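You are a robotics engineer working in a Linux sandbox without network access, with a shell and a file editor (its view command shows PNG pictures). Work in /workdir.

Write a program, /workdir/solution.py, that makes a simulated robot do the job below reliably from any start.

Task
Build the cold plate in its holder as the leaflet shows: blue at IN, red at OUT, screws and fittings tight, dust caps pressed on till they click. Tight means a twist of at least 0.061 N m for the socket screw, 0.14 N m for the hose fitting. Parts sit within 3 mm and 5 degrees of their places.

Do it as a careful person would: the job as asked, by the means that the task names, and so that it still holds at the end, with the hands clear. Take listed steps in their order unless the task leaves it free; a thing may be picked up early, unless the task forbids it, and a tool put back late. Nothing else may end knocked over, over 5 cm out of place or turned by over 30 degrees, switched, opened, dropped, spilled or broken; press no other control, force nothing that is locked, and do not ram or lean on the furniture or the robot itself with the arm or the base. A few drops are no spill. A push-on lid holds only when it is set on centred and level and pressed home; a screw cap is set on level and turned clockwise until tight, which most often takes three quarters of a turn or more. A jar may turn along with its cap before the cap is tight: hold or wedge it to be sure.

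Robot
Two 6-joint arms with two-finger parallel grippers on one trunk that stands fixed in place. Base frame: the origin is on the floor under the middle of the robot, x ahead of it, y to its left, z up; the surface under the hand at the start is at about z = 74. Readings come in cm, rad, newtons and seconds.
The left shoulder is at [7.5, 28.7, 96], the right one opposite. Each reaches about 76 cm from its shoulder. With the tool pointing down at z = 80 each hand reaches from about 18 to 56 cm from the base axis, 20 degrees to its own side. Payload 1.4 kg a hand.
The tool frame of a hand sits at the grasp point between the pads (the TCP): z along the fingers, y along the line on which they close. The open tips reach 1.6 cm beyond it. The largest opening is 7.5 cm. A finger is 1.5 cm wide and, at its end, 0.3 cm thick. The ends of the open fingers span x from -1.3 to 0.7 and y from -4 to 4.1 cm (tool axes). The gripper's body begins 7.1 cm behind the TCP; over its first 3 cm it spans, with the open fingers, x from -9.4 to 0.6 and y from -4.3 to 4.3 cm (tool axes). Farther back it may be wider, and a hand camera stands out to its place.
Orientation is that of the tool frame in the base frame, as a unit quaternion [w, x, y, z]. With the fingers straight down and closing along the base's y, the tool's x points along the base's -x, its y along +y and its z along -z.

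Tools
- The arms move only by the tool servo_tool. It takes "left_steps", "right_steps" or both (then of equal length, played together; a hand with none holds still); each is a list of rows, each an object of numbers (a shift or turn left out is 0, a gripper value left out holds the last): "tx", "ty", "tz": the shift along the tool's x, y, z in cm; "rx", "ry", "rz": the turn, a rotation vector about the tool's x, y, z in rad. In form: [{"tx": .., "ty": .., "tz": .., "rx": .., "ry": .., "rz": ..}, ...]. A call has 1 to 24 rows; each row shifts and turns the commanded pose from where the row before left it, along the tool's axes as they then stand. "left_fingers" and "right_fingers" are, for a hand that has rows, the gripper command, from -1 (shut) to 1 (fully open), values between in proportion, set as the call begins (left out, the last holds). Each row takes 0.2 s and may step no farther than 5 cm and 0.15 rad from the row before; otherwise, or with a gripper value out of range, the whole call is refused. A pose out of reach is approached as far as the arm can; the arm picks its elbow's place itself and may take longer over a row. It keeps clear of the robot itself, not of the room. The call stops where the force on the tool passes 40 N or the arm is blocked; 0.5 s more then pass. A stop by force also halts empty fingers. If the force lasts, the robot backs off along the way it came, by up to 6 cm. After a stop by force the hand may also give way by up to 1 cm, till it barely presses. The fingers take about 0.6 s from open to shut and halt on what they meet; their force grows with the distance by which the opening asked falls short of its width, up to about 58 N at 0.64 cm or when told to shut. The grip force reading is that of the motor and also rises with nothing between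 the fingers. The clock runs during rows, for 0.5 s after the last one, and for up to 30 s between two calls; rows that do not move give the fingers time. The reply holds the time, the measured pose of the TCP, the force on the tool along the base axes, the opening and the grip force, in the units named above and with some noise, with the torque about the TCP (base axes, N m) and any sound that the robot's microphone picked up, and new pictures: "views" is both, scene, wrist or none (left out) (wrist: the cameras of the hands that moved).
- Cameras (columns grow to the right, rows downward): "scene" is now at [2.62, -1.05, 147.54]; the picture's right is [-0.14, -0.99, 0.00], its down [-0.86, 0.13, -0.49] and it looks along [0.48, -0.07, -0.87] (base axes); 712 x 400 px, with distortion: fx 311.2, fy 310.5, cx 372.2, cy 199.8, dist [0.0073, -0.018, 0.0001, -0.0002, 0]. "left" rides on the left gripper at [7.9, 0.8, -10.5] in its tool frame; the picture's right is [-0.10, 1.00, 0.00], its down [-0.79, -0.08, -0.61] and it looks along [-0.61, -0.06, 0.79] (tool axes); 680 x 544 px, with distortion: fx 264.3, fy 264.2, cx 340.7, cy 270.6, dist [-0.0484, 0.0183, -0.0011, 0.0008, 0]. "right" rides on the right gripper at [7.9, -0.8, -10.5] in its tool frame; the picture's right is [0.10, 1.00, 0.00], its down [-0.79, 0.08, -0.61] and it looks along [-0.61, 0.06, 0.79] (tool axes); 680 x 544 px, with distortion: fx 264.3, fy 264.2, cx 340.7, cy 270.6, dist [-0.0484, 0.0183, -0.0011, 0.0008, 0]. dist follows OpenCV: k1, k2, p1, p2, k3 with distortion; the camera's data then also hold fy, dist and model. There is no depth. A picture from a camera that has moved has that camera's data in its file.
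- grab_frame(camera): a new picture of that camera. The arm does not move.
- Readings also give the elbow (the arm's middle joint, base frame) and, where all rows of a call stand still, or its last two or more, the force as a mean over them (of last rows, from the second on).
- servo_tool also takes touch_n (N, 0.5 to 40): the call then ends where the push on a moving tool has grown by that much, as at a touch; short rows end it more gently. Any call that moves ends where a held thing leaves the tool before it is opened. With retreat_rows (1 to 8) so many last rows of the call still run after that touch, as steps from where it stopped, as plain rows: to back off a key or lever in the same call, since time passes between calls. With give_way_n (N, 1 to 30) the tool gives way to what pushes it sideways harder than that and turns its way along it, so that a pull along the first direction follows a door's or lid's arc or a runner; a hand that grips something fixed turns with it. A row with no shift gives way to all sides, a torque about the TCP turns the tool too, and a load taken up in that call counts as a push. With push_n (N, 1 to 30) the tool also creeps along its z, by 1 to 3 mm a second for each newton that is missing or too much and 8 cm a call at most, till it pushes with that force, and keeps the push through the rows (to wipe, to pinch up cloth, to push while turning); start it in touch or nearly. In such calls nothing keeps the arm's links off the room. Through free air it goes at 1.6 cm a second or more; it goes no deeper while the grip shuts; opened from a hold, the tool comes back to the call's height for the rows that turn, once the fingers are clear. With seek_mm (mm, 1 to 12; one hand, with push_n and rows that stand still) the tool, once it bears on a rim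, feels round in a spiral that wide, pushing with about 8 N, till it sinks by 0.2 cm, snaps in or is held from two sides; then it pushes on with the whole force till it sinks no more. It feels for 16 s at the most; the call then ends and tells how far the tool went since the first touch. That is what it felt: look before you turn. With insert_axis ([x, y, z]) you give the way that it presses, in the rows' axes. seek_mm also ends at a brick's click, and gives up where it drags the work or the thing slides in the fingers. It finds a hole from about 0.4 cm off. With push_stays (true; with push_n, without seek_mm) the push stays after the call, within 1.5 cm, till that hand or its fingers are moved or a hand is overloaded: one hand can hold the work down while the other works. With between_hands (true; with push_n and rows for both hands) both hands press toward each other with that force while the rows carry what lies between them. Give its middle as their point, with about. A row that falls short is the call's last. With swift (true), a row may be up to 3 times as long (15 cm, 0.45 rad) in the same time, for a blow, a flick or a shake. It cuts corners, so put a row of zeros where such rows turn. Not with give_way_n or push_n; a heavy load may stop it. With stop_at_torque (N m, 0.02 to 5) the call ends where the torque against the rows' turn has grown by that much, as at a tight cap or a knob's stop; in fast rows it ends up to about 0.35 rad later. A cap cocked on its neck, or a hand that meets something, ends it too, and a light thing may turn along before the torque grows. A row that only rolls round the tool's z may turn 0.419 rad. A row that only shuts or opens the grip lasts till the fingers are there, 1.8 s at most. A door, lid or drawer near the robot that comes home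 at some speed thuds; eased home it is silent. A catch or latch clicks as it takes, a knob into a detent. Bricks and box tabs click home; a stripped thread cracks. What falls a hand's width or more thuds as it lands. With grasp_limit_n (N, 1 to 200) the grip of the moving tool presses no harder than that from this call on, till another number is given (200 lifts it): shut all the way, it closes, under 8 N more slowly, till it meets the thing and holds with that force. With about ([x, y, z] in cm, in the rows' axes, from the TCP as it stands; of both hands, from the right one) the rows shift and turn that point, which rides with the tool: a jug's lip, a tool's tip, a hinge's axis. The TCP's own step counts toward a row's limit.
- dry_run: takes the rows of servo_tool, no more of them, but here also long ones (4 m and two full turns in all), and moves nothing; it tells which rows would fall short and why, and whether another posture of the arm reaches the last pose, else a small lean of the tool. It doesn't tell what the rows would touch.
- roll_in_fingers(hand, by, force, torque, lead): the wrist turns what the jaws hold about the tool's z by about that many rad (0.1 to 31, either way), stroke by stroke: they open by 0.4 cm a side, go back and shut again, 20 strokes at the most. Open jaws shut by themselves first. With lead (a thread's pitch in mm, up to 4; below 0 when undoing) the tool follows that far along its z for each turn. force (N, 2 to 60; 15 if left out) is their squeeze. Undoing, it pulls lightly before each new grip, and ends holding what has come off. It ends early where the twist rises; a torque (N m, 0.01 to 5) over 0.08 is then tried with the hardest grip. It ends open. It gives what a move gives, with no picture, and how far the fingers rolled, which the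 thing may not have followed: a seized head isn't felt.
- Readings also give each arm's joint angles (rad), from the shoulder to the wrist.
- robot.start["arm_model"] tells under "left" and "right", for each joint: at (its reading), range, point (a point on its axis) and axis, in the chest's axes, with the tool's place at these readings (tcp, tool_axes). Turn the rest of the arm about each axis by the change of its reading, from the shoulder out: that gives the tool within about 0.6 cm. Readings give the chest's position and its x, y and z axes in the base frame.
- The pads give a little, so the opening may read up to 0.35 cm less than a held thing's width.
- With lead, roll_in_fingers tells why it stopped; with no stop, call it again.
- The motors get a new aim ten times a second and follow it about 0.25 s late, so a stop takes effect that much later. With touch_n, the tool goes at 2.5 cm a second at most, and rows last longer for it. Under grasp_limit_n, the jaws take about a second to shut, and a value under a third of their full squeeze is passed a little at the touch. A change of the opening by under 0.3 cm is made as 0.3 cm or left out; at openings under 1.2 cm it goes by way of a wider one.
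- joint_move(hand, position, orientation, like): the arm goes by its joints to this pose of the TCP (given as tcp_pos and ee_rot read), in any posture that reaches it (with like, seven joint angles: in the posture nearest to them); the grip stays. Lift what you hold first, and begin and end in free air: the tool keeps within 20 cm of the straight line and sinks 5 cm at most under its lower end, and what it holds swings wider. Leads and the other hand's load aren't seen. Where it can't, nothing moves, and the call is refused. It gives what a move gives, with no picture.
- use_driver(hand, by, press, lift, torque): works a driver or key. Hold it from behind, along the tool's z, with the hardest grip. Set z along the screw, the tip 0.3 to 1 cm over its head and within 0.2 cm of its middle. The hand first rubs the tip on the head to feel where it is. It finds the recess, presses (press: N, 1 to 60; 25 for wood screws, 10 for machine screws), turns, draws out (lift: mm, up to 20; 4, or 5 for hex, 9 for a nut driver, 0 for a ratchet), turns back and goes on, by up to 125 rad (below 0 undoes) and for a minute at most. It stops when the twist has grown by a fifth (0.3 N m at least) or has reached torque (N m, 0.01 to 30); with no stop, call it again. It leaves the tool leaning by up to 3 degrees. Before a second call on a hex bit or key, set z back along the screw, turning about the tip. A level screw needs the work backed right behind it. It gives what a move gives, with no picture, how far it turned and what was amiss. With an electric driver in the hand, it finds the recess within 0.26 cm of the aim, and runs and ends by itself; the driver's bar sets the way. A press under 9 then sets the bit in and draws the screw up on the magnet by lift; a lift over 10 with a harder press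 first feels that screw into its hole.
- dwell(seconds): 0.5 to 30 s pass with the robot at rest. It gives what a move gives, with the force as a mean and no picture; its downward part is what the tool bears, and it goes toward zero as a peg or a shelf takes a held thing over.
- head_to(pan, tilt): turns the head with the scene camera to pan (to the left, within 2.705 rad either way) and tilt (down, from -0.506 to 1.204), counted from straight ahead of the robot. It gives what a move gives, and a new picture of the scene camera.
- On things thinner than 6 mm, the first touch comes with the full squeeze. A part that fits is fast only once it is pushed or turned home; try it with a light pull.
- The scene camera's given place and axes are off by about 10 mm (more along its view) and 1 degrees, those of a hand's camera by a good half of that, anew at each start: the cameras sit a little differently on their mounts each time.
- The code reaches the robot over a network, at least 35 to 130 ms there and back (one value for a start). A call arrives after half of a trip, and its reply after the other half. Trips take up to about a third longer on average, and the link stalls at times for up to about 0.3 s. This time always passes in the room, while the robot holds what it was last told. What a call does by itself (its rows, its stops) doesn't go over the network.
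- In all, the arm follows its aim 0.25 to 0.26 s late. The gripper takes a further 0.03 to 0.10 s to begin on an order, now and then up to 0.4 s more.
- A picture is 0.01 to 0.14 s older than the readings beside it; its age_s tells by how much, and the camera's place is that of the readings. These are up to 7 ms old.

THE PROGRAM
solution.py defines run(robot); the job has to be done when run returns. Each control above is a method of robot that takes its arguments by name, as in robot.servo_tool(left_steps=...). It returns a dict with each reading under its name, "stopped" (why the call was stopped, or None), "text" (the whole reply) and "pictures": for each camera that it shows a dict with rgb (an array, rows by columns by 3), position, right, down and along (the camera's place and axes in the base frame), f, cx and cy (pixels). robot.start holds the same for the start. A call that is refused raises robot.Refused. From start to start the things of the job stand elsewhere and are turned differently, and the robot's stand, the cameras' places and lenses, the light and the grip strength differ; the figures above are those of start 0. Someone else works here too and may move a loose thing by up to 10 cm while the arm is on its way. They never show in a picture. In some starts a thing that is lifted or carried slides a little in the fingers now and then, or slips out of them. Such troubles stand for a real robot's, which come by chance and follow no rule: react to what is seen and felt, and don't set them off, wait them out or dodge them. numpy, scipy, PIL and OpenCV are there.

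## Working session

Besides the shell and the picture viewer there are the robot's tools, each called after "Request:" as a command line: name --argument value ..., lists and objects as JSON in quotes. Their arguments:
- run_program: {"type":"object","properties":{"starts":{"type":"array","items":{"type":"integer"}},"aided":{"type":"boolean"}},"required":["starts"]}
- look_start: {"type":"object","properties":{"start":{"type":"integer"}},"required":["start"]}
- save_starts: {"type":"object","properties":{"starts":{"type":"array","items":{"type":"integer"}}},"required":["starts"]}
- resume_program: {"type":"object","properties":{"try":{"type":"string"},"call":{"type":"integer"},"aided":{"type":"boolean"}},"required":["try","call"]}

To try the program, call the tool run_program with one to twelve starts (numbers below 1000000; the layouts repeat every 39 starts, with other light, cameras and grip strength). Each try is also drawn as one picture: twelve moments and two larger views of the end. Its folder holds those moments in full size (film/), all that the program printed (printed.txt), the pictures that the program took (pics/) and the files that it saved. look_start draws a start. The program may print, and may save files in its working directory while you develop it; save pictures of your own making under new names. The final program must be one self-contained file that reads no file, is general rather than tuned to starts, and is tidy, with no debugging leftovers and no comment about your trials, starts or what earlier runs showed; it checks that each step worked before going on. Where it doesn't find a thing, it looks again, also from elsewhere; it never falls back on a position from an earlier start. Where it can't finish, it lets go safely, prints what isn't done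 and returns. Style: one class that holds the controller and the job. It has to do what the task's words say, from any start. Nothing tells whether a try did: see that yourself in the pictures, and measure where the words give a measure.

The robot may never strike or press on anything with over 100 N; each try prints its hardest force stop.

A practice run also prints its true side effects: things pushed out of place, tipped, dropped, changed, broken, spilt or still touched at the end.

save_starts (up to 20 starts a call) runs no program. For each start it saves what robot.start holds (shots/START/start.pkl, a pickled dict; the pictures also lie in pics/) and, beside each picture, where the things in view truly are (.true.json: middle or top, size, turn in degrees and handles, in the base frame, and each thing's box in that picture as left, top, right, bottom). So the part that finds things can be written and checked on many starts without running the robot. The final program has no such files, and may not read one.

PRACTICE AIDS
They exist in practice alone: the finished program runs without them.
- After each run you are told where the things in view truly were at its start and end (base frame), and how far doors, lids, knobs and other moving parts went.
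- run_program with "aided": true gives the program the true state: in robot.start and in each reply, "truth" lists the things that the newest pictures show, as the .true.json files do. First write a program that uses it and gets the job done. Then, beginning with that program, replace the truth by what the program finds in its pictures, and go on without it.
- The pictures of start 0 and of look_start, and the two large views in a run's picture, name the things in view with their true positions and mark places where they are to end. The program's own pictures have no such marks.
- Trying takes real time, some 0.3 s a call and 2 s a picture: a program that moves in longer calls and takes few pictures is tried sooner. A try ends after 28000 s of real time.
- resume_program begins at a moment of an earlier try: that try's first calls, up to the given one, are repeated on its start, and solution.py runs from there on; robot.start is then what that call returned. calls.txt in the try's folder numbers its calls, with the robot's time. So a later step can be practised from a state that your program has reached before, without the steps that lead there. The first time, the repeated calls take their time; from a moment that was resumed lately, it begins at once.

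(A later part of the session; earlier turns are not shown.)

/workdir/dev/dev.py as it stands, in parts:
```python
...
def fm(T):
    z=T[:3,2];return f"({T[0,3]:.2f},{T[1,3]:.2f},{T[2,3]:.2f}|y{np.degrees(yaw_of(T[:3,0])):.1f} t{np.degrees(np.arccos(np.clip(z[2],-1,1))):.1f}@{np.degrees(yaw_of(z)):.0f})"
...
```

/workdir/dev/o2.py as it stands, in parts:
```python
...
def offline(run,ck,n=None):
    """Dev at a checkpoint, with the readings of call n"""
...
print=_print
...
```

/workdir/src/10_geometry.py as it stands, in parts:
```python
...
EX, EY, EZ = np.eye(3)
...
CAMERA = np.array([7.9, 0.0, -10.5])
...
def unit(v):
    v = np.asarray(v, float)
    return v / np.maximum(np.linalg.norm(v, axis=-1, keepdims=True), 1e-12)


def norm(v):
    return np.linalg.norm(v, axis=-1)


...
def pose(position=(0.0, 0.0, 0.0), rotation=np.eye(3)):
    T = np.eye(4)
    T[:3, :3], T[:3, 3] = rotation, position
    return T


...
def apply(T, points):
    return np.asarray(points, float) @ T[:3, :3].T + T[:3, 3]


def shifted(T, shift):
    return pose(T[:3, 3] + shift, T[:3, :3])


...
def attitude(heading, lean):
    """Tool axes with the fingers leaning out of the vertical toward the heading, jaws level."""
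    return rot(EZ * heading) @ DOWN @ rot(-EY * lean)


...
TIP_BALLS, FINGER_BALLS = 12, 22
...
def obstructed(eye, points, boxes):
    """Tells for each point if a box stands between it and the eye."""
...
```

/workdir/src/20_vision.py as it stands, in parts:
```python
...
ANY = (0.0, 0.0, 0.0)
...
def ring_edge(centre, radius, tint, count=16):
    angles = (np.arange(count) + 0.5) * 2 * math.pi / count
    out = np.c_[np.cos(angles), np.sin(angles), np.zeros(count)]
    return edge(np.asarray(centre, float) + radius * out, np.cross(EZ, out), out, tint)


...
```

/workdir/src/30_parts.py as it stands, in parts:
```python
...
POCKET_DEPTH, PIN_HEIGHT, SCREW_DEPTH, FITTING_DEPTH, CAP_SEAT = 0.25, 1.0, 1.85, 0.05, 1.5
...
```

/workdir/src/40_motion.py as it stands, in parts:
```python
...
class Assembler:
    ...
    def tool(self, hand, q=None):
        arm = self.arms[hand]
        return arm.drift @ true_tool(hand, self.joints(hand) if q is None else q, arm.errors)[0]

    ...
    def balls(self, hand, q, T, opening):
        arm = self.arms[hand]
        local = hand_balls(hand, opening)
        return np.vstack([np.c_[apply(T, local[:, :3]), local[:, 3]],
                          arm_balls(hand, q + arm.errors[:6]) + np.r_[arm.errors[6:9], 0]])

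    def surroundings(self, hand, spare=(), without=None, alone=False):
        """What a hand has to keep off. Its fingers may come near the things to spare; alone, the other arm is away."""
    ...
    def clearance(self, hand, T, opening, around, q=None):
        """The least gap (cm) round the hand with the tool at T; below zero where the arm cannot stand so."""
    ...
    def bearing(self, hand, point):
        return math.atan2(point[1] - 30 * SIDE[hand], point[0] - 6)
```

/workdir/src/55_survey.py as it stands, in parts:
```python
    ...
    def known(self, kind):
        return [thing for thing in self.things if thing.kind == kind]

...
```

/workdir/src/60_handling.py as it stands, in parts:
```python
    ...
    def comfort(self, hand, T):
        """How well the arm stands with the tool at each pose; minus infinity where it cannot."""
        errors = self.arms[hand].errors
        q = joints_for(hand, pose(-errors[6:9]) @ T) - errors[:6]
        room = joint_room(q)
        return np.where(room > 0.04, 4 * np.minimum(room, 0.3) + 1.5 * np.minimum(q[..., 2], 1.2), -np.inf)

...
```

```bash
cd /workdir && cat src/30_parts.py; cat dev/quick.py dev/full.py; cat dev/dev.py
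```

```text
# ----------------------------------------------------------------------------------------------
# The things on the bench. Each has its origin in the middle of its underside and z up when fitted.
# ----------------------------------------------------------------------------------------------

PLATE = (5.6, 2.8)
HOLDER_HEIGHT, BASE_HEIGHT, GASKET_HEIGHT, MANIFOLD_HEIGHT, FIN_HEIGHT = 0.8, 0.75, 0.2, 1.6, 1.25
POCKET_DEPTH, PIN_HEIGHT, SCREW_DEPTH, FITTING_DEPTH, CAP_SEAT = 0.25, 1.0, 1.85, 0.05, 1.5
SCREW_HOLES = ((4.8, 2.0), (-4.8, -2.0), (4.8, -2.0), (-4.8, 2.0))
RACKS = (((-5, -18), (1.7, 4.25), 1.15), ((-13, -18), (1.3, 5.8), 1.65))
PORTS = {"blue": -2.4, "red": 2.4}
TINTS = {"blue": BLUE, "red": RED}
HUES = {"blue": (200, 250), "red": (340, 370)}
PARTS = {"gasket": 1, "manifold": 1, "base": 1, "fin": 2, "blue fitting": 1, "red fitting": 1, "blue cap": 1, "red cap": 1,
         "screw": 4}


def finger_outline(opening):
    lines = (((0.57, 0.285, 1.4), (0.57, 0.726, -1.1), EY), ((0.57, 0.861, -1.5), (0.57, 2.197, -4.7), EY),
             ((-0.585, 0.008, 1.4), (-1.77, 0.012, 0.1), -EY), ((-1.77, 0.012, 0.1), (-3.12, 0.1, -1.4), -EY),
             ((-3.12, 0.1, -1.4), (-4.73, 0.218, -3.1), -EY), ((0.5, 0.05, 1.55), (0.5, 0.25, 1.55), EZ))
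    return np.vstack([line_edge((a + EY * opening / 2) * mirror, (b + EY * opening / 2) * mirror, out * mirror, DARK, 0.08, 0)
                      for a, b, out in lines for mirror in ((1, 1, 1), (1, -1, 1))])


def gripper_hulls(opening):
    """Convex pieces of the gripper, as corner points in the tool frame."""
    cuts = ((1.55, -0.6, 0, 0.28), (0.1, -1.8, 0, 0.52), (-1.4, -3.15, 0.1, 0.85), (-3.1, -4.8, 0.2, 1.55),
            (-5, -9.4, 0.2, 2.4), (-7.1, -9.4, 0, 3))
    hulls = [[(x, s * (opening / 2 + y), z) for z, back, inner, outer in pair for x in (back, 0.57) for y in (inner, outer)]
             for pair in itertools.pairwise(cuts) for s in (1, -1)]
    return hulls + [list(itertools.product((-9.4, 0.6), (-5, 5), (-6.3, -10)))]


def holder_outline(eye):
    top = HOLDER_HEIGHT
    edges = [patch_edge((0, 0, top - 0.14), (5.23, 8.22), YELLOW), patch_edge((-4.31, 2.4, top), (0.615, 1.4), BLUE),
             patch_edge((-4.31, -2.4, top), (0.615, 1.4), RED)]
    return np.vstack(edges + [ring_edge((x, y, top + 0.18), 0.125, DARK, 8) for x in (4.5, -4.5) for y in (7.5, -7.5)])


def bench_outline(eye):
    """The holder together with the dark racks beside it, which still show where glare washes the holder out."""
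    edges = [holder_outline(eye)]
    for centre, (x, y), height in RACKS:
        for n, a, b in list(sides((x, y)))[:2]:
            lift = np.r_[centre, height * ((eye[:2] - centre) @ n[:2] < x)]
            edges.append(line_edge(a + lift, b + lift, n, DARK, 0.15))
    return np.vstack(edges)


def leaflet_outline(eye):
    """The board leans back from the front edge of its foot; the foot's other edges show from behind."""
    board = np.array([(-9.65, 21, 0), (-9.65, -21, 0), (4.4, -21, 26.3), (4.4, 21, 26.3)])
    edges = [line_edge(a, b, unit(a + b - 2 * board.mean(0)), BRIGHT if eye[0] < 0 else ANY, 1)
             for a, b in zip(board, np.roll(board, -1, 0))]
    foot = [line_edge(a, b, n, BRIGHT, 1) for n, a, b in sides((9.65, 21)) if n[0] >= 0]
    return np.vstack(edges if eye[0] < 0 else edges[1:] + foot)


def hole_edges(height, radius, tint):
    return [ring_edge((x, y, height), radius, tint, 12) for x, y in SCREW_HOLES]


def base_outline(eye):
    edges = [patch_edge(BASE_HEIGHT * EZ, PLATE, ANY)] + hole_edges(BASE_HEIGHT, 0.21, DARK)
    for x, (n, a, b) in itertools.product((2.1, -2.1), sides((1.62, 1.32))):
        centre = np.array([x, 0, BASE_HEIGHT])
        if unit(eye - centre) @ n < -0.4:
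            edges.append(line_edge(a + centre, b + centre, n, DARK))
    return np.vstack(edges)


def fin_outline(eye):
    edges = [patch_edge(FIN_HEIGHT * EZ, (1.6, 1.3), ANY, 0.12)]
    for n, a, b in sides((1.6, 1.3)):
        if (eye - a) @ n > 0:
            edges.append(line_edge(a + 0.03 * EZ, b + 0.03 * EZ, n, ANY))
            for corner, out in ((a, a - b), (b, b - a)):
                if (eye - corner) @ out < 0:
                    edges.append(line_edge(corner, corner + FIN_HEIGHT * EZ, unit(corner), ANY))
    return np.vstack(edges)


def gasket_outline(eye):
    """Where an outer wall of the gasket shows, the green ends at that wall's foot."""
    hollow = np.negative(GREEN)
    outer = patch_edge(GASKET_HEIGHT * EZ, PLATE, GREEN)
    outer[np.sum((eye - outer[:, :3]) * outer[:, 6:9], 1) > 0, 2] = 0.03
    holes = hole_edges(GASKET_HEIGHT, 0.26, hollow) + [ring_edge((x, 0, GASKET_HEIGHT), 0.21, hollow, 12) for x in (4.9, -4.9)]
    return np.vstack(holes + [outer, patch_edge(GASKET_HEIGHT * EZ, (3.95, 1.46), hollow)])


def manifold_outline(eye):
    top = MANIFOLD_HEIGHT
    edges = hole_edges(top, 0.25, DARK) + [ring_edge((x, 0, top), 0.19, DARK, 12) for x in (4.9, -4.9)]
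    edges += [line_edge(a + top * EZ, b + top * EZ, n, ANY if (eye - a) @ n > 0 else DARK) for n, a, b in sides(PLATE)]
    for colour, x in PORTS.items():
        edges += [ring_edge((x, 0, top + 0.02), 1.52, TINTS[colour], 24), ring_edge((x, 0, top), 0.65, DARK),
                  ring_edge((x, 0, top + 0.02), 1.11, np.negative(TINTS[colour]), 24)]
    return np.vstack(edges)


def brightness(view, T, points):
    return sample(view.image, project(view, apply(T, points))).max(1)


def screw_telltale(view, T):
    """From -1 to 1, how well the picture bears out the way round that a screw lies: its head shines."""
    head, tip = (np.percentile(brightness(view, T, box_hulls([block((0.3, 0.3), z + 0.4, foot=z)], 0)[0]), 90) for z in (2.25, 0.1))
    return np.clip(3 * (head - tip) / (head + tip + 0.05), -1, 1)


def cap_telltale(view, T):
    """From -1 to 1, how well the picture bears out the way round that a cap lies: its mouth is dark."""
    facing = unit(apply(inverse(T), view.T[:3, 3]) - EZ)[2]
    inner, rim = (np.median(brightness(view, T, ring_edge(2 * EZ * (facing > 0), r, ANY)[:, :3])) for r in (0.2, 0.56))
    return np.clip(8 * (inner / (rim + 0.01) - 0.8), -1, 1) * np.clip(2.5 * facing, -1, 1) ** 3


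def block(half, height, centre=(0, 0), foot=0.0):
    return pose((*centre, (foot + height) / 2)), (*half, (height - foot) / 2)


def box_hulls(boxes, margin):
    lattice = np.array(list(itertools.product((1, 0.5, 0, -0.5, -1), repeat=3)))
    return [apply(frame, lattice * np.add(half, margin)) for frame, half in boxes]


def flat_shape(outline, half, height, *extras, **handling):
    return SimpleNamespace(outline=outline, half=half, height=height, profile=None, boxes=[block(half, height), *extras],
                           **{"telltale": None, "drop": 0, "circles": (), **handling})


def turned_shape(*profile, **handling):
    return SimpleNamespace(outline=lambda eye: turned_outline(profile, eye), height=profile[-1][2], profile=profile,
                           half=(max(row[1] for row in profile),) * 2,
                           boxes=[block((0.9 * max(r0, r1),) * 2, z1, foot=z0) for z0, r0, z1, r1, _ in profile],
                           **{"telltale": None, "drop": 0, "circles": (), **handling})


# Handling: the squeeze (N); how high the fingertips are on the standing part; where along its axis they
# take the lying part, the best place first; its tilt and its middle's height at rest on its side.
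# Mounting, as heights over the seat: where it is lined up (gate), where it is let go (drop) and how far
# off it may be seen to end (slack). Where it sticks it is worked in by circles of a radius and a force each.
SHAPES = {
    "holder": flat_shape(holder_outline, (5.2, 8.2), HOLDER_HEIGHT,
                         *(block((0.55, 0.6), HOLDER_HEIGHT + 0.55, (x, y)) for x in (2.65, -2.65) for y in (5.4, -5.4))),
    "bench": flat_shape(bench_outline, (5.2, 8.2), HOLDER_HEIGHT),
    "leaflet": SimpleNamespace(outline=leaflet_outline, half=(9.65, 21), height=0, profile=None, telltale=None, boxes=[
        block((9.65, 21), 0.3), (pose((-2.6, 0, 13.2), rot(0.49 * EY)), (0.8, 21.5, 15.5)),
        (pose((1.6, 0, 8), rot(-0.4 * EY)), (4.5, 15, 13))]),
    "base": flat_shape(base_outline, PLATE, BASE_HEIGHT,
                       *(block((0.2, 0.2), BASE_HEIGHT + PIN_HEIGHT, (x, 0)) for x in (4.9, -4.9)),
                       hues=(10, 44), squeeze=50, tips=0.08, gate=0.75, slack=0.35, circles=((0.2, 2), (0.4, 2))),
    "fin": flat_shape(fin_outline, (1.6, 1.3), FIN_HEIGHT, hues=(10, 44), squeeze=12, tips=0.42, gate=0.45, slack=0.15,
                      circles=((0.1, 2), (0.2, 2), (0.3, 3), (0.15, 8))),
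    "gasket": flat_shape(gasket_outline, PLATE, GASKET_HEIGHT, hues=(100, 160), squeeze=6, tips=-0.3,
                         gate=1.15, drop=0.45, slack=0.35),
    "manifold": flat_shape(manifold_outline, PLATE, MANIFOLD_HEIGHT, hues=(200, 370), squeeze=40, tips=0.3,
                           gate=1.0, slack=0.5, circles=((0.2, 2), (0.4, 2))),
    "screw": turned_shape((0, 0.17, 0.1, 0.25, ANY), (0.1, 0.25, 2.2, 0.25, ANY), (2.2, 0.425, 2.7, 0.425, ANY),
                          hues=None, telltale=screw_telltale, squeeze=30, tips=1.95, waists=(2.45, 1.4, 0.6),
                          rest=1.49, side_height=0.33, gate=2.1, drop=1.25, slack=0.4),
    **{f"{colour} fitting": turned_shape((0, 0.62, 0.45, 0.62, ANY), (0.45, 1.09, 1.5, 1.09, tint), (1.5, 0.45, 3.2, 0.45, ANY),
                                         hues=HUES[colour], squeeze=30, tips=1.9, waists=(2.75, 1.0),
                                         rest=math.pi / 2, side_height=1.09, gate=0.3, drop=-0.1, slack=0.25,
                                         circles=((0.2, 1),))
       for colour, tint in TINTS.items()},
    **{f"{colour} cap": turned_shape((0, 0.7, 1.85, 0.7, tint), (1.85, 0.7, 2.0, 0.55, tint),
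                                     hues=HUES[colour], telltale=cap_telltale, squeeze=15, tips=0.9, waists=(1.45,),
                                     rest=math.pi / 2, side_height=0.7, gate=1.95, drop=0.5, slack=0.15,
                                     circles=((0.1, 2), (0.2, 3), (0.3, 4)))
       for colour, tint in TINTS.items()},
}

# Threads: the twist that counts as tight (N m), the turns and the way down to there (cm), the width that the
# fingers turn it by, and how high over the manifold their tips stay.
THREADS = {"screw": SimpleNamespace(torque=0.061, turns=4.0, way=0.34, width=0.85, tips=0.1),
           **{f"{colour} fitting": SimpleNamespace(torque=0.14, turns=3.0, way=0.4, width=2.15, tips=0.25) for colour in TINTS}}

# What is bolted to the bench round the holder: the gasket's stand, two racks and the driver in its block.
FIXTURES = [block((3.3, 0.45), 1.7, (-12, y)) for y in (15, 21)] + [
    box for centre, (x, y), height in (((-12, 18), (1.6, 4.5), 1.2), *RACKS, ((-3.5, -32), (1.9, 1.9), 13.6))
    for box in (block((x, y), height, centre), block((x, y + 1.3), 0.2, centre))]
RACK_HOLES = [(-13, -18 + y) for y in (-4.5, -1.5, 1.5, 4.5)] + [(-5, -16), (-5, -20)]
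GASKET_STAND, BENCH_STEP = 1.7, 0.25
BENCH = np.stack(np.meshgrid(np.arange(-21, 24, BENCH_STEP), np.arange(-44, 52, BENCH_STEP), 0), -1)[:, :, 0]
# Of these things only some pieces have colours like a part's.
COLOURED = {"holder": [block((0.6, 3.8), 0.9, (-4.3, 0))], "fixtures": FIXTURES[-2:], "screw": []}


def make_thing(kind, T, boxes=None):
    """A thing on the bench, sure once its pose is measured from near; the mark makes it equal to itself alone."""
    shape = SHAPES.get(kind)
    return SimpleNamespace(mark=object(), kind=kind, T=T, shape=shape, boxes=boxes or shape.boxes, fitted=False, sure=False,
                           turned=0.0, twists=[0.05])


def middle(thing):
    return apply(thing.T, EZ * thing.shape.height / 2)


def standing(thing):
    return thing.T[2, 2] > 0.9


def misfit(thing, seat):
    """How far a part is beside its seat and how far over it, at its worst corner or along its axis."""
    shape = thing.shape
    points = [(0, 0, 0), EZ * shape.height / 2] if shape.profile else [end for side in sides(shape.half) for end in side[1:]]
    gaps = apply(thing.T, points) - apply(seat, points)
    return norm(gaps[:, :2]).max(), gaps[:, 2].max()


def lying(centre, heading, tilt, height):
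    """The pose of a turned part round that centre, its top tipped by tilt toward the heading."""
    return pose(centre, rot(EZ * heading) @ rot(EY * tilt)) @ pose(-EZ * height / 2)


def grip_pose(point, tip_height, heading, lean):
    """The tool pose with the pinch over the point and the fingers' lowest corner at that height."""
    R = attitude(heading, lean)
    pinch = R @ (np.clip(0.6 * lean, -0.45, 0.35), 0, 1.25)
    drop = 1.55 * math.cos(lean) + 0.58 * abs(math.sin(lean))
    return pose((point[0] - pinch[0], point[1] - pinch[1], tip_height + drop), R)


def grip_ways(thing):
    """The ways to take a thing as it lies. Those with a flaw will only do for laying it elsewhere."""
    T, shape = thing.T, thing.shape
    if shape.profile:
        widths = [2 * next(r for _, r, top, _, _ in shape.profile if top > z) for z in shape.waists]
        if standing(thing):
            point = apply(T, EZ * shape.waists[0])
            return [SimpleNamespace(point=point, tips=point[2] + shape.tips - shape.waists[0], heading=heading,
                                    width=widths[0], flaw=0, skew=0) for heading in np.arange(-2.4, 2.5, 0.3)]
        along = yaw_of(T[:3, 2])
        floor = T[2, 3] + min(z * T[2, 2] - r * norm(T[2, :2]) for row in shape.profile for z, r in (row[:2], row[2:4]))
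        holds = [(apply(T, EZ * z), 0, width, 0.2 * k) for k, (z, width) in enumerate(zip(shape.waists, widths))]
        holds = [(point, max(point[2] - depth, floor), turn, width, flaw + 2 * (0.55 - depth)) for depth in (0.55, 0.2)
                 for point, turn, width, flaw in holds + [(middle(thing), 1, shape.height, 0.6)]]
    else:
        along, tips = yaw_of(T[:3, 0]), T[2, 3] + shape.tips
        holds = [(T[:3, 3], tips, turn, 2 * shape.half[1 - turn], 0) for turn in (0, 1) if shape.half[1 - turn] < 3]
    return [SimpleNamespace(point=point, tips=tips, heading=along + (turn + back) * math.pi / 2 + skew, width=width,
                            flaw=flaw + 6 * abs(skew), skew=abs(skew))
            for point, tips, turn, width, flaw in holds for back in (0, 2) for skew in (0, 0.18, -0.18, 0.36, -0.36)]


def resting_poses(thing):
    """The poses in which a thing stays put on the table, at the base frame's origin."""
    shape = thing.shape
    if not shape.profile:
        return [pose(TABLE * EZ)]
    on_side = lying((TABLE + shape.side_height) * EZ, 0, shape.rest, shape.height)
    return [on_side] if thing.kind == "screw" or not standing(thing) else [pose(TABLE * EZ), on_side]


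def likely_poses(kind, spot, floor):
    """The poses, all ways round, in which a part may be found with its middle over a spot on the bench."""
    shape, (x, y) = SHAPES[kind], spot[:2]
    if not shape.profile:
        return [flat(x, y, z, turn) for z in [floor] + [TABLE + GASKET_STAND] * (kind == "gasket")
                for turn in np.arange(0, 6.28 if kind == "manifold" else 3.14, 0.131)]
    ways = [(shape.rest, shape.side_height)] + [(1.97, 1.0), (1.2, 1.4), (0.8, 1.5)] * ("fitting" in kind)
    return [pose((x, y, floor + 0.35))] + [lying((x, y, floor + z), turn, tilt, shape.height)
                                           for tilt, z in ways for turn in np.arange(0, 6.28, 0.2095)]


def squared_up(thing, grasp):
    """The pose that a thing takes in the tool frame as the jaws close on it from that one."""
    across = grasp[1, :3] * (1, 1, 0) if thing.shape.profile and abs(grasp[1, 2]) < 0.7 else np.round(grasp[1, :3])
    grasp = turned_about(grasp, PINCH, np.cross(grasp[:3, :3] @ unit(across), EY))
    return shifted(grasp, -EY * apply(grasp, EZ * thing.shape.height / 2))



Dev.loose_only=True;Dev.limit=1700
def main(s):
    s.work();s.say('END',s.to_do)

def main(s):
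    s.work();s.say('END',s.to_do)


import pickle,os,time,traceback
np.set_printoptions(precision=2,suppress=True,linewidth=200)
rad=np.radians;T0=time.time()
def P(p,hd,ln): return pose(p,attitude(rad(hd),rad(ln)))
def fm(T):
    z=T[:3,2];return f"({T[0,3]:.2f},{T[1,3]:.2f},{T[2,3]:.2f}|y{np.degrees(yaw_of(T[:3,0])):.1f} t{np.degrees(np.arccos(np.clip(z[2],-1,1))):.1f}@{np.degrees(yaw_of(z)):.0f})"
KIND={'copper base plate':'base','skived fin insert':'fin','fibre gasket':'gasket','manifold block':'manifold','socket screw':'screw','hose fitting':'blue fitting','dust cap':'blue cap'}
class Dev(Assembler):
    def __init__(s,robot):
        s.n=0;s.saved=[];super().__init__(robot)
    def say(s,*a):
        with open('o.txt','a') as f: print(f'[{s.n}]',*a,file=f)
        with open('time.txt','a') as f: print(s.n,round(time.time()-T0),s.now.get('clock'),a[0] if a else '',file=f)
    def call(s,c,**k):
        if time.time()-T0>s.limit: raise TimeoutError
        o=super().call(c,**k);s.n+=1
        with open('t.txt','a') as f: print(f'[{s.n}]',c,{a:(len(b) if 'steps' in a else b) for a,b in k.items()},o.get('text','').replace('\n',' | '),file=f)
        if o.get('stopped'): s.say('STOPPED',o['stopped'])
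        x=[l for l in o.get('text','').split('\n') if not l.startswith(('left','right','stopped','chest','head pan','clock','taken','stops so'))]
        if x: s.say('TEXT',x,[k for k in o if not k.startswith(('left','right','chest','head pan','clock','text','stopped','pictures','truth'))])
        return o
    def keep(s,v,**k):
        d={a:b for a,b in vars(v).items() if a not in('image','slopes','hidden')}
        d.update(k,png=cv2.imencode('.png',np.clip(np.rint(v.image*200),0,255).astype(np.uint8))[1],mask=cv2.imencode('.png',v.hidden)[1],n=s.n,truth=s.now.get('truth'))
        os.makedirs('v',exist_ok=True);pickle.dump(d,open(f'v/{s.n}.pkl','wb'))
    def look(s,h):
        v=super().look(h);v.n=s.n;s.keep(v,hand=h,things=[(t.kind,t.T.copy()) for t in s.things]);return v
    def learn(s,h,v,fit,T):
        super().learn(h,v,fit,T)
        if s.verbose: s.say('learn',h,round(fit.score,2),fit.count,offset(T,fit.T)*[10,10,10,57,57,57])
    verbose=True;ev={}
    def trace(s,*a):pass
    def checkpoint(s,name):
        sh=[t.shape for t in s.things]
        s.workpiece=None
        for t in s.things:t.shape=None
        pickle.dump({k:v for k,v in vars(s).items() if k not in('robot','now','to_do')},open(f'ck_{s.n}.pkl','wb'));s.say('CHECKPOINT',name)
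        for t,x in zip(s.things,sh):t.shape=x
    def restore(s,f):
        vars(s).update(pickle.load(open(f,'rb')))
        for h,a in s.arms.items():
            vars(a).setdefault('tried',[])
            if len(a.errors)==52:a.errors=np.delete(a.errors,45);a.swing=s.motors(h)[0]-a.way[0];a.band[0]=.0075
        for t in s.things:
            t.shape=SHAPES.get(t.kind);d=dict(vars(t));vars(t).clear();vars(t).update({'mark':object(),**d})
        s.holder.fitted=True
    def truth_survey(s):
        for h in HANDS:s.park(h)
        o=s.call('head_to',pan=0.05,tilt=1.0);s.keep(make_view(o['pictures']['scene']),hand='scene');s.from_truth(o['truth'])
    def from_truth(s,truth):
        s.things=[]
        for t in truth:
            c=np.array(t['centre']);k=KIND.get(t['name']);y=rad(t['yaw'])
            if k=='gasket':
                H=c*[1,1,0]+[12,-18,74];s.holder=make_thing('holder',pose(H));s.things.append(s.holder);s.holder.fitted=True
                s.things.append(make_thing('fixture',pose(H),FIXTURES))
                s.things.append(make_thing('fixture',pose(H+(25,-23,0)),[block((9,21),26.5)]))
            if t['name']=='cold plate leaflet':s.things.append(make_thing('fixture',flat(*c[:2],74,y+np.pi/2)@pose((-9.65,0,0),rot(EY*.47)),[block((2,21),30,(2,0))]))
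            if k and SHAPES[k].profile:s.things.append(make_thing(k,lying(c,y,rad(t['tilt']),SHAPES[k].height)))
            elif k:s.things.append(make_thing(k,flat(*c[:2],t['foot_top_z'][0],y)))
        s.say([(t.kind,fm(t.T)) for t in s.things if t.shape])
def logged(name,f=lambda r:r):
    def g(s,*a,**k):
        n=s.n;r=getattr(Assembler,name)(s,*a,**k);s.say(name,f(s,r,n,*a));return r
    setattr(Dev,name,g)
U=np.array([10,10,10,57.3,57.3,57.3])
def fo(A,B): return ' '.join(f'{x:.1f}' for x in offset(A,B)*U)

def tru(s,t):
    c=middle(t);L=[x for x in s.now.get('truth') or [] if KIND.get(x['name'],'?').split()[-1]==t.kind.split()[-1]]
    if not L or s.F is None: return ''
    c=apply(s.F,c);x=min(L,key=lambda x:norm(x['centre']-c));return f"TRUE d{(x['centre']-c)*10} y{x['yaw']} t{x['tilt']} z{x['foot_top_z']}"
Dev.F=None;Dev.limit=5000;Dev.loose_only=False;Dev.verbose=False
def _fb(s):
    Assembler.find_bench(s);g=[t for t in s.now.get('truth') or [] if 'gasket' in t['name']]
    if g: s.F=pose(np.array(g[0]['centre'])*[1,1,0]+[12,-18,74])@inverse(s.holder.T)
    s.say('bench',[fm(t.T) for t in s.things if t.shape],s.F is not None and fo(s.holder.T,s.F@s.holder.T))
Dev.find_bench=_fb
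def _m(s,*a,**k):
    s.lastfit=r=Assembler.match(s,*a,**k);return r
Dev.match=_m
logged('calibrate',lambda s,r,n,h:f'{h} {len(s.arms[h].sightings)}')
logged('inspect',lambda s,r,n,t:f'{t.kind} {t.sure} {s.lastfit.score:.2f} s{s.lastfit.sign:.1f} {fm(t.T)} {tru(s,t)}')
logged('find',lambda s,r,n,t,v:f'{r} {s.lastfit.score:.2f} {fm(t.T)}')
logged('plan',lambda s,r,n,t,*a:f'{t.kind} {fm(t.T)} '+(f'{r[0].hand} way{r[0].way} lean{np.degrees(r[0].lean):.0f} m{r[0].merit:.2f} f{r[0].flaw:.1f} '+(f'VIA {fm(r[1])}' if r[1] is not None else '') if r[0] else 'NONE'))
logged('settle',lambda s,r,n,h,T,*a:f'{r} {s.n-n} calls {fo(T,s.tool(h))}')
logged('lower',lambda s,r,n,h,z,*a:f'{r-z:.2f} {s.n-n} calls')
logged('take',lambda s,r,n,t,p:f'{r} w{s.opening(p.hand)}')
logged('witness',lambda s,r,n,h,p:f'{r} {fm(s.tool(h))}')
logged('circle',lambda s,r,n,h,T,rr,F:f'{rr} {F} z{(s.tool(h)@s.arms[h].grasp)[2,3]:.2f} {s.now[h+"_wrist_force"]}')
logged('strokes',lambda s,r,n,t:f'{r[0]} {len(r[1])} {fm(r[1][0])}')
logged('press',lambda s,r,n,h,F:f'{s.n-n} {s.clicked}')
logged('twisted',lambda s,r,n,h,t:f'{r} {s.now[h+"_ft_torque"][2]} b{np.median(t.twists):.3f} {t.turned:.1f} w{s.opening(h)} {fm(s.tool(h)@pose(PINCH))}')
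logged('survey',lambda s,r,n,v:f'{len(v)} views; missing {[k for k,c in PARTS.items() if len(s.known(k))<c]}')
_mis=misfit
def misfit(t,seat):
    r=_mis(t,seat);CUR.say('misfit',f'{r[0]:.2f} {r[1]:.2f}',fo(seat,t.T),tru(CUR,t));return r
def _se(s,t,seats):
    global fit_pose
    n=s.n;old=fit_pose;sc=[]
    def fp(*a,**k):
        f=old(*a,**k);sc.append(round(f.score,2));return f
    fit_pose=fp
    try: r=Assembler.check_seat(s,t,seats)
    finally: fit_pose=old
    if s.n>n: s.say('SEATED',t.kind,t.fitted,sc[-3:],tru(s,t))
    return r
Dev.check_seat=_se
def _cg(s,h,*v):
    g=s.arms[h].grasp;r=Assembler.check_grasp(s,h,*v);s.say('grasp',round(r,2),len(v),fo(g,s.arms[h].grasp),fm(s.arms[h].held.T),tru(s,s.arms[h].held));return r
Dev.check_grasp=_cg
def _in(s,kind,seat,ways=1):
    for t in s.assembly():
        if t.kind==kind and norm(t.T[:2,3]-seat[:2,3])<.6: return t
    t=Assembler.install(s,kind,seat,ways);s.checkpoint(kind);return t
Dev.install=_in
def _fa(s,t):
    if not getattr(t,'tight',0) and not s.loose_only:
        Assembler.fasten(s,t);t.tight=1;s.checkpoint('tight')
Dev.fasten=_fa
def _pr(s):
    if not s.holder: Assembler.prepare(s);s.checkpoint('prepared')
Dev.prepare=_pr
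import builtins;_print=builtins.print
def print(*a,**k):
    if 'file' in k or 'CUR' not in globals(): return _print(*a,**k)
    CUR.say('PRINT',*a)
def run(robot):
    global CUR
    CUR=s=Dev(robot)
    try: main(s)
    except Exception: s.say('CRASH',traceback.format_exc()[-900:])
```

```bash
cd /workdir && cat dev/o2.py | head -90; grep -n "witness\|PRINT\|CHECKPOINT" runs/040_start88/o.txt | tail -30 | cut -c1-150
```

```text
# offline helpers v2
import sys,glob,pickle,os,time
_o=open('/workdir/dev/off.py').read()
for _f in sorted(glob.glob('/workdir/src/*.py'))+['/workdir/dev/dev.py']: globals().setdefault('_s',[]).append(open(_f).read())
exec(''.join(_s))
exec(_o[_o.index('def proj'):].replace("exec(open('/workdir/src/20_vision.py').read())",''))
def lv(f):
    d=pickle.load(open(f,'rb'));rgb=cv2.imdecode(d['png'],1)
    v=make_view(dict(rgb=rgb,f=d['f'][0],fy=d['f'][1],cx=d['c'][0],cy=d['c'][1],dist=d['dist']),d['T']);vars(v).update(d);v.rgb=rgb;v.hidden=cv2.imdecode(d['mask'],0);return v
def vfiles(run): return sorted(glob.glob(f'/workdir/runs/{run}/v/*.pkl'),key=lambda f:(os.path.dirname(f),int(os.path.basename(f)[:-4])))
def meta(f): return pickle.load(open(f,'rb'))
def label(im,t): cv2.putText(im,str(t),(2,12),0,.42,(255,0,255));return im
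def survey_files(d): return [f"{d}/v/{l.split(']')[0][1:]}.pkl" for l in open(d+'/o.txt') if 'SURVEY' in l]
def crop(v,c,r=2.2,px=300,things=(),gamma=.75):
    """square crop of +-r cm round world point c, with outlines [(kind,T)]"""
    u=project(v,np.array(c));h=r*v.f[0]/((c-v.T[:3,3])@v.T[:3,2]);sc=px/2/h
    M=np.array([[sc,0,px/2-sc*u[0]],[0,sc,px/2-sc*u[1]]]);im=cv2.warpAffine(v.rgb[...,::-1],M,(px,px),flags=cv2.INTER_CUBIC);im=(255*(im/255.)**gamma).astype(np.uint8)
    for k,T in things:
        e=SHAPES[k].outline(apply(inverse(T),v.T[:3,3]));uv=project(v,apply(T,e[:,:3]));_,s,cc,seen=measure_edges(v,T,e,2)
        good=np.zeros(len(e),int);good[seen]=1+((np.abs(s)<.8)&(cc>.04))
        for p,g in zip(uv,good): cv2.circle(im,tuple(int(x) for x in np.clip(M@np.r_[p,1],-999,999)*16),14,[(255,255,0),(255,0,255),(0,255,0)][g],-1,cv2.LINE_AA,4)
    return im
def V(run,n): return lv(f'/workdir/runs/{run}/v/{n}.pkl')
def offline(run,ck,n=None):
    """Dev at a checkpoint, with the readings of call n"""
    import re,ast
    global CUR
    CUR=s=Dev(SimpleNamespace(start=pickle.load(open('/workdir/shots/0/start.pkl','rb'))));s.say=lambda *a:None
    s.restore(f'/workdir/runs/{run}/ck_{ck}.pkl')
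    for l in open(f'/workdir/runs/{run}/t.txt'):
        if int(l[1:l.index(']')])>(n or ck):break
        for k,x in re.findall(r'\| ((?:left|right)_[^:]*): ([^|]*)',l):
            try:s.now[k]=ast.literal_eval(x.strip())
            except Exception:pass
    return s
print=_print
def show(items,kind,r=3,px=300,cols=4,near=None,f='/tmp/a.png'):
    """items: [(run,n)]; crops round the thing of that kind nearest to the tool (or near)"""
    ims=[]
    for run,n in items:
        v=V(run,n);c=apply(v.tool,PINCH) if near is None else (v.things[0][1][:3,3] if isinstance(near,str) else np.array(near))
        k,T=min([(k,T) for k,T in v.things if kind in k],key=lambda x:norm(x[1][:3,3]-c))
        ims.append(label(crop(v,apply(T,EZ*SHAPES[k].height/2),r,px,[(k,T)]),f'{run[9:]} {n}'))
    tile(ims,cols,f)
18:[109] CHECKPOINT prepared
45:[168] CHECKPOINT base
68:[213] CHECKPOINT fin
120:[312] PRINT Mishap: the fin does not go into its seat
181:[446] PRINT Mishap: the fin does not go into its seat
207:[507] CHECKPOINT fin
223:[534] CHECKPOINT gasket
231:[547] PRINT Mishap: the manifold has slipped out of the fingers
264:[620] CHECKPOINT manifold
282:[655] witness True (63.80,4.48,85.98|y112.6 t131.5@-67)
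293:[678] CHECKPOINT screw
301:[695] witness True (60.15,0.96,85.88|y-106.9 t131.2@73)
310:[717] CHECKPOINT screw
318:[731] witness True (59.82,3.95,85.83|y110.8 t131.9@-70)
329:[755] CHECKPOINT screw
347:[796] witness True (54.13,-0.52,84.61|y164.9 t140.2@-15)
356:[816] CHECKPOINT screw
374:[853] witness True (61.65,11.39,86.40|y118.3 t140.3@-62)
383:[877] CHECKPOINT blue fitting
401:[914] witness True (51.63,-7.76,84.43|y160.4 t140.3@-20)
410:[940] CHECKPOINT red fitting
418:[956] witness False (22.26,45.00,102.10|y-139.4 t158.5@38)
420:[957] PRINT Mishap: the blue cap does not line up with its seat
431:[982] witness True (54.42,-3.68,88.15|y-173.0 t130.8@6)
440:[1010] CHECKPOINT blue cap
448:[1027] PRINT Mishap: the left arm has no free way to [ 47.2 -12.4  90.9]
459:[1051] witness False (21.82,44.63,101.88|y-139.7 t160.1@40)
```

```bash
cd /workdir && sed -n 411,420p runs/040_start88/o.txt | cut -c1-140; sed -n 441,448p runs/040_start88/o.txt | cut -c1-140; cat > /tmp/w.py <<'E'
exec(open('/workdir/dev/o2.py').read())
for ck,n,col in ((940,956,'blue'),(1010,1027,'red'),(1010,1051,'red')):
    s=offline('040_start88',ck,n)
    cap=s.known(col+' cap')[0];s.arms['right'].held=cap
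    seat=s.known(col+' fitting')[0].T@pose(CAP_SEAT*EZ);hover=shifted(seat,1.95*EZ);cap.T=hover
    print(fm(s.tool('right')),fm(hover))
    for h in (0.6,0.2):
      point=apply(hover,h*2*EZ);hand='left';distance=17;self=s
      around = self.surroundings(hand)
      boxes = [(t.T @ frame, half) for t in self.things if t is not cap for frame, half in t.boxes]
      options = list(itertools.product(self.bearing(hand, point) + np.arange(-1.2, 1.3, 0.3), np.arange(-0.5, 1, 0.15),((-0.2, 0), (-0.45, 0), (-0.3, 0.55), (-0.3, -0.55)), (1, 1.2, 1.5, 1.9, 2.4)))
      sights, poses = zip(*((attitude(heading, lean) @ unit((*ray, 1)) * distance * stretch, pose(point, attitude(heading, lean))) for heading, lean, ray, stretch in options))
      sights, poses = np.array(sights), np.array(poses) @ pose(-CAMERA);poses[:, :3, 3] -= sights
      ok=np.flatnonzero(np.isfinite(self.comfort(hand,poses)));R=[]
      for k in ok:
        line = point - np.outer(np.arange(2, norm(sights[k])), unit(sights[k]))
        g=(norm(line[:, None] - around.balls[:, :3]) - around.balls[:, 3]).min(0)
        R.append((g[:FINGER_BALLS].min(),g[FINGER_BALLS:].min(),obstructed(point - sights[k], ring_edge(point + 0.2 * EZ, 0.6, ANY, 6)[:, :3], boxes).mean(),self.clearance(hand, poses[k], 7.5, around)))
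      R=np.array(R);print(h,len(ok),(R[:,0]>.8).sum(),(R[:,0]>0).sum(),(R[:,1]>.8).sum(),(R[:,2]<.4).sum(),(R[:,3]>2).sum(),((R[:,0]>.8)&(R[:,1]>.8)&(R[:,3]>2)).sum(),((R[:,0]>.0)&(R[:,1]>.8)&(R[:,3]>2)).sum())
E
python /tmp/w.py; sed -n '/def hand_balls/,/^def obstructed/p' src/10_geometry.py
```

```text
[940] plan blue cap (61.65,-15.16,74.76|y-7.3 t90.4@171) right way5 lean25 m6.75 f0.0 
[942] find True 0.97 (61.49,-15.21,74.77|y-7.2 t90.4@171)
[944] settle True 1 calls 0.5 -0.7 1.6 0.2 0.1 0.1
[945] find True 0.66 (61.59,-15.16,74.77|y-7.0 t90.4@172)
[948] settle True 3 calls 0.3 0.1 0.9 -0.1 0.0 0.0
[950] lower -0.08 2 calls
[953] take True w1.36
[956] witness False (22.26,45.00,102.10|y-139.4 t158.5@38)
[957] grasp 0.8 1 6.1 0.0 8.4 0.1 28.5 0.0 (55.29,3.99,82.05|y-29.2 t28.4@150) TRUE d[-5.05  2.55 -0.33] y136.0 t1 z[81.9, 83.9]
[957] PRINT Mishap: the blue cap does not line up with its seat
[1010] plan red cap (53.97,-15.45,74.88|y113.3 t89.5@112) right way5 lean28 m5.50 f0.0 
[1015] find True 0.94 (53.90,-15.29,74.86|y113.1 t89.5@112)
[1018] settle True 2 calls -2.1 -1.0 -3.1 -0.2 0.4 -0.1
[1019] find True 0.91 (53.85,-15.22,74.87|y113.3 t89.5@112)
[1020] settle True 1 calls 0.7 0.1 1.7 0.1 -0.4 -0.3
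[1021] lower -0.03 1 calls
[1024] take True w1.4
[1027] PRINT Mishap: the left arm has no free way to [ 47.2 -12.4  90.9]
(53.40,4.97,83.38|y-28.0 t114.8@-30) (54.14,4.58,80.75|y-14.7 t0.0@0)
0.6 517 21 408 208 517 43 4 27
0.2 535 21 342 217 535 34 2 21
(53.70,0.52,83.98|y-30.2 t118.2@-29) (54.16,-0.22,80.75|y-89.7 t0.0@0)
0.6 444 6 308 148 444 27 0 13
0.2 454 31 344 146 454 26 3 17
(53.46,0.21,83.58|y-28.1 t123.6@-30) (54.16,-0.22,80.75|y-89.7 t0.0@0)
0.6 444 19 316 125 444 28 3 13
0.2 454 11 336 132 454 28 3 15
def hand_balls(hand, opening):
    """Balls (x, y, z, radius) in the tool frame that outline the gripper; the fingers come first."""
    finger = ((0.57, 0.0, 1.55, 0), (0.57, 0.28, 1.55, 0), (-0.6, 0.0, 1.55, 0), (-0.6, 0.28, 1.55, 0),
              (0.32, 0.25, 0.5, 0.25), (-1.55, 0.25, 0, 0.25), (0.2, 0.4, -0.6, 0.37), (0.1, 0.5, -1.7, 0.47),
              (-0.2, 0.85, -3.2, 0.77), (-0.5, 1.2, -4.7, 1.07), (-2.85, 0.4, -1.6, 0.35), (-4.4, 0.6, -3.4, 0.45),
              (-6.6, 0.7, -5.1, 0.8), (-8.2, 1.0, -6.6, 1.7))
    balls = [(x, s * (opening / 2 + y), z, r) for x, y, z, r in finger for s in (1, -1)]
    balls += [(x, y, -8.6, 1.7) for x in (-7.9, -4.4, -0.9) for y in (-3.2, 0, 3.2)]
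    balls += [(-4.4, 0, z, 3.6) for z in (-12, -16.6)]
    balls += [(x, y + 0.8 * SIDE[hand], z, 0.6) for y in (-1.7, 0, 1.7)
              for x, z in ((9.3, -10.7), (9.3, -12.8), (6.8, -11.6), (3.5, -11.5))]
    return np.array(balls)


def arm_balls(hand, q):
    """Balls in the base frame that outline the wrist's motors, the forearm and the elbow."""
    points, axes, _, frames = arm_chain(hand, q)
    outward = SIDE[hand] * axes[4]
    centres = [points[4] + 3.5 * outward, points[4] + 7.5 * outward, points[3] + 4 * outward]
    centres += [points[3] - back * frames[3][:, 0] for back in (0, 4.5, 9, 13.5, 18.5)] + [points[2]]
    return np.c_[centres, [4.0] * 7 + [5.5] * 2]


def box_gaps(balls, frames, halves):
    """The gap between each box (its pose and half sizes) and each ball."""
    beyond = np.abs((balls[None, :, :3] - frames[:, None, :3, 3]) @ frames[:, :3, :3]) - halves[:, None]
    return norm(np.maximum(beyond, 0)) + np.minimum(beyond.max(2), 0) - balls[:, 3]


def obstructed(eye, points, boxes):
```

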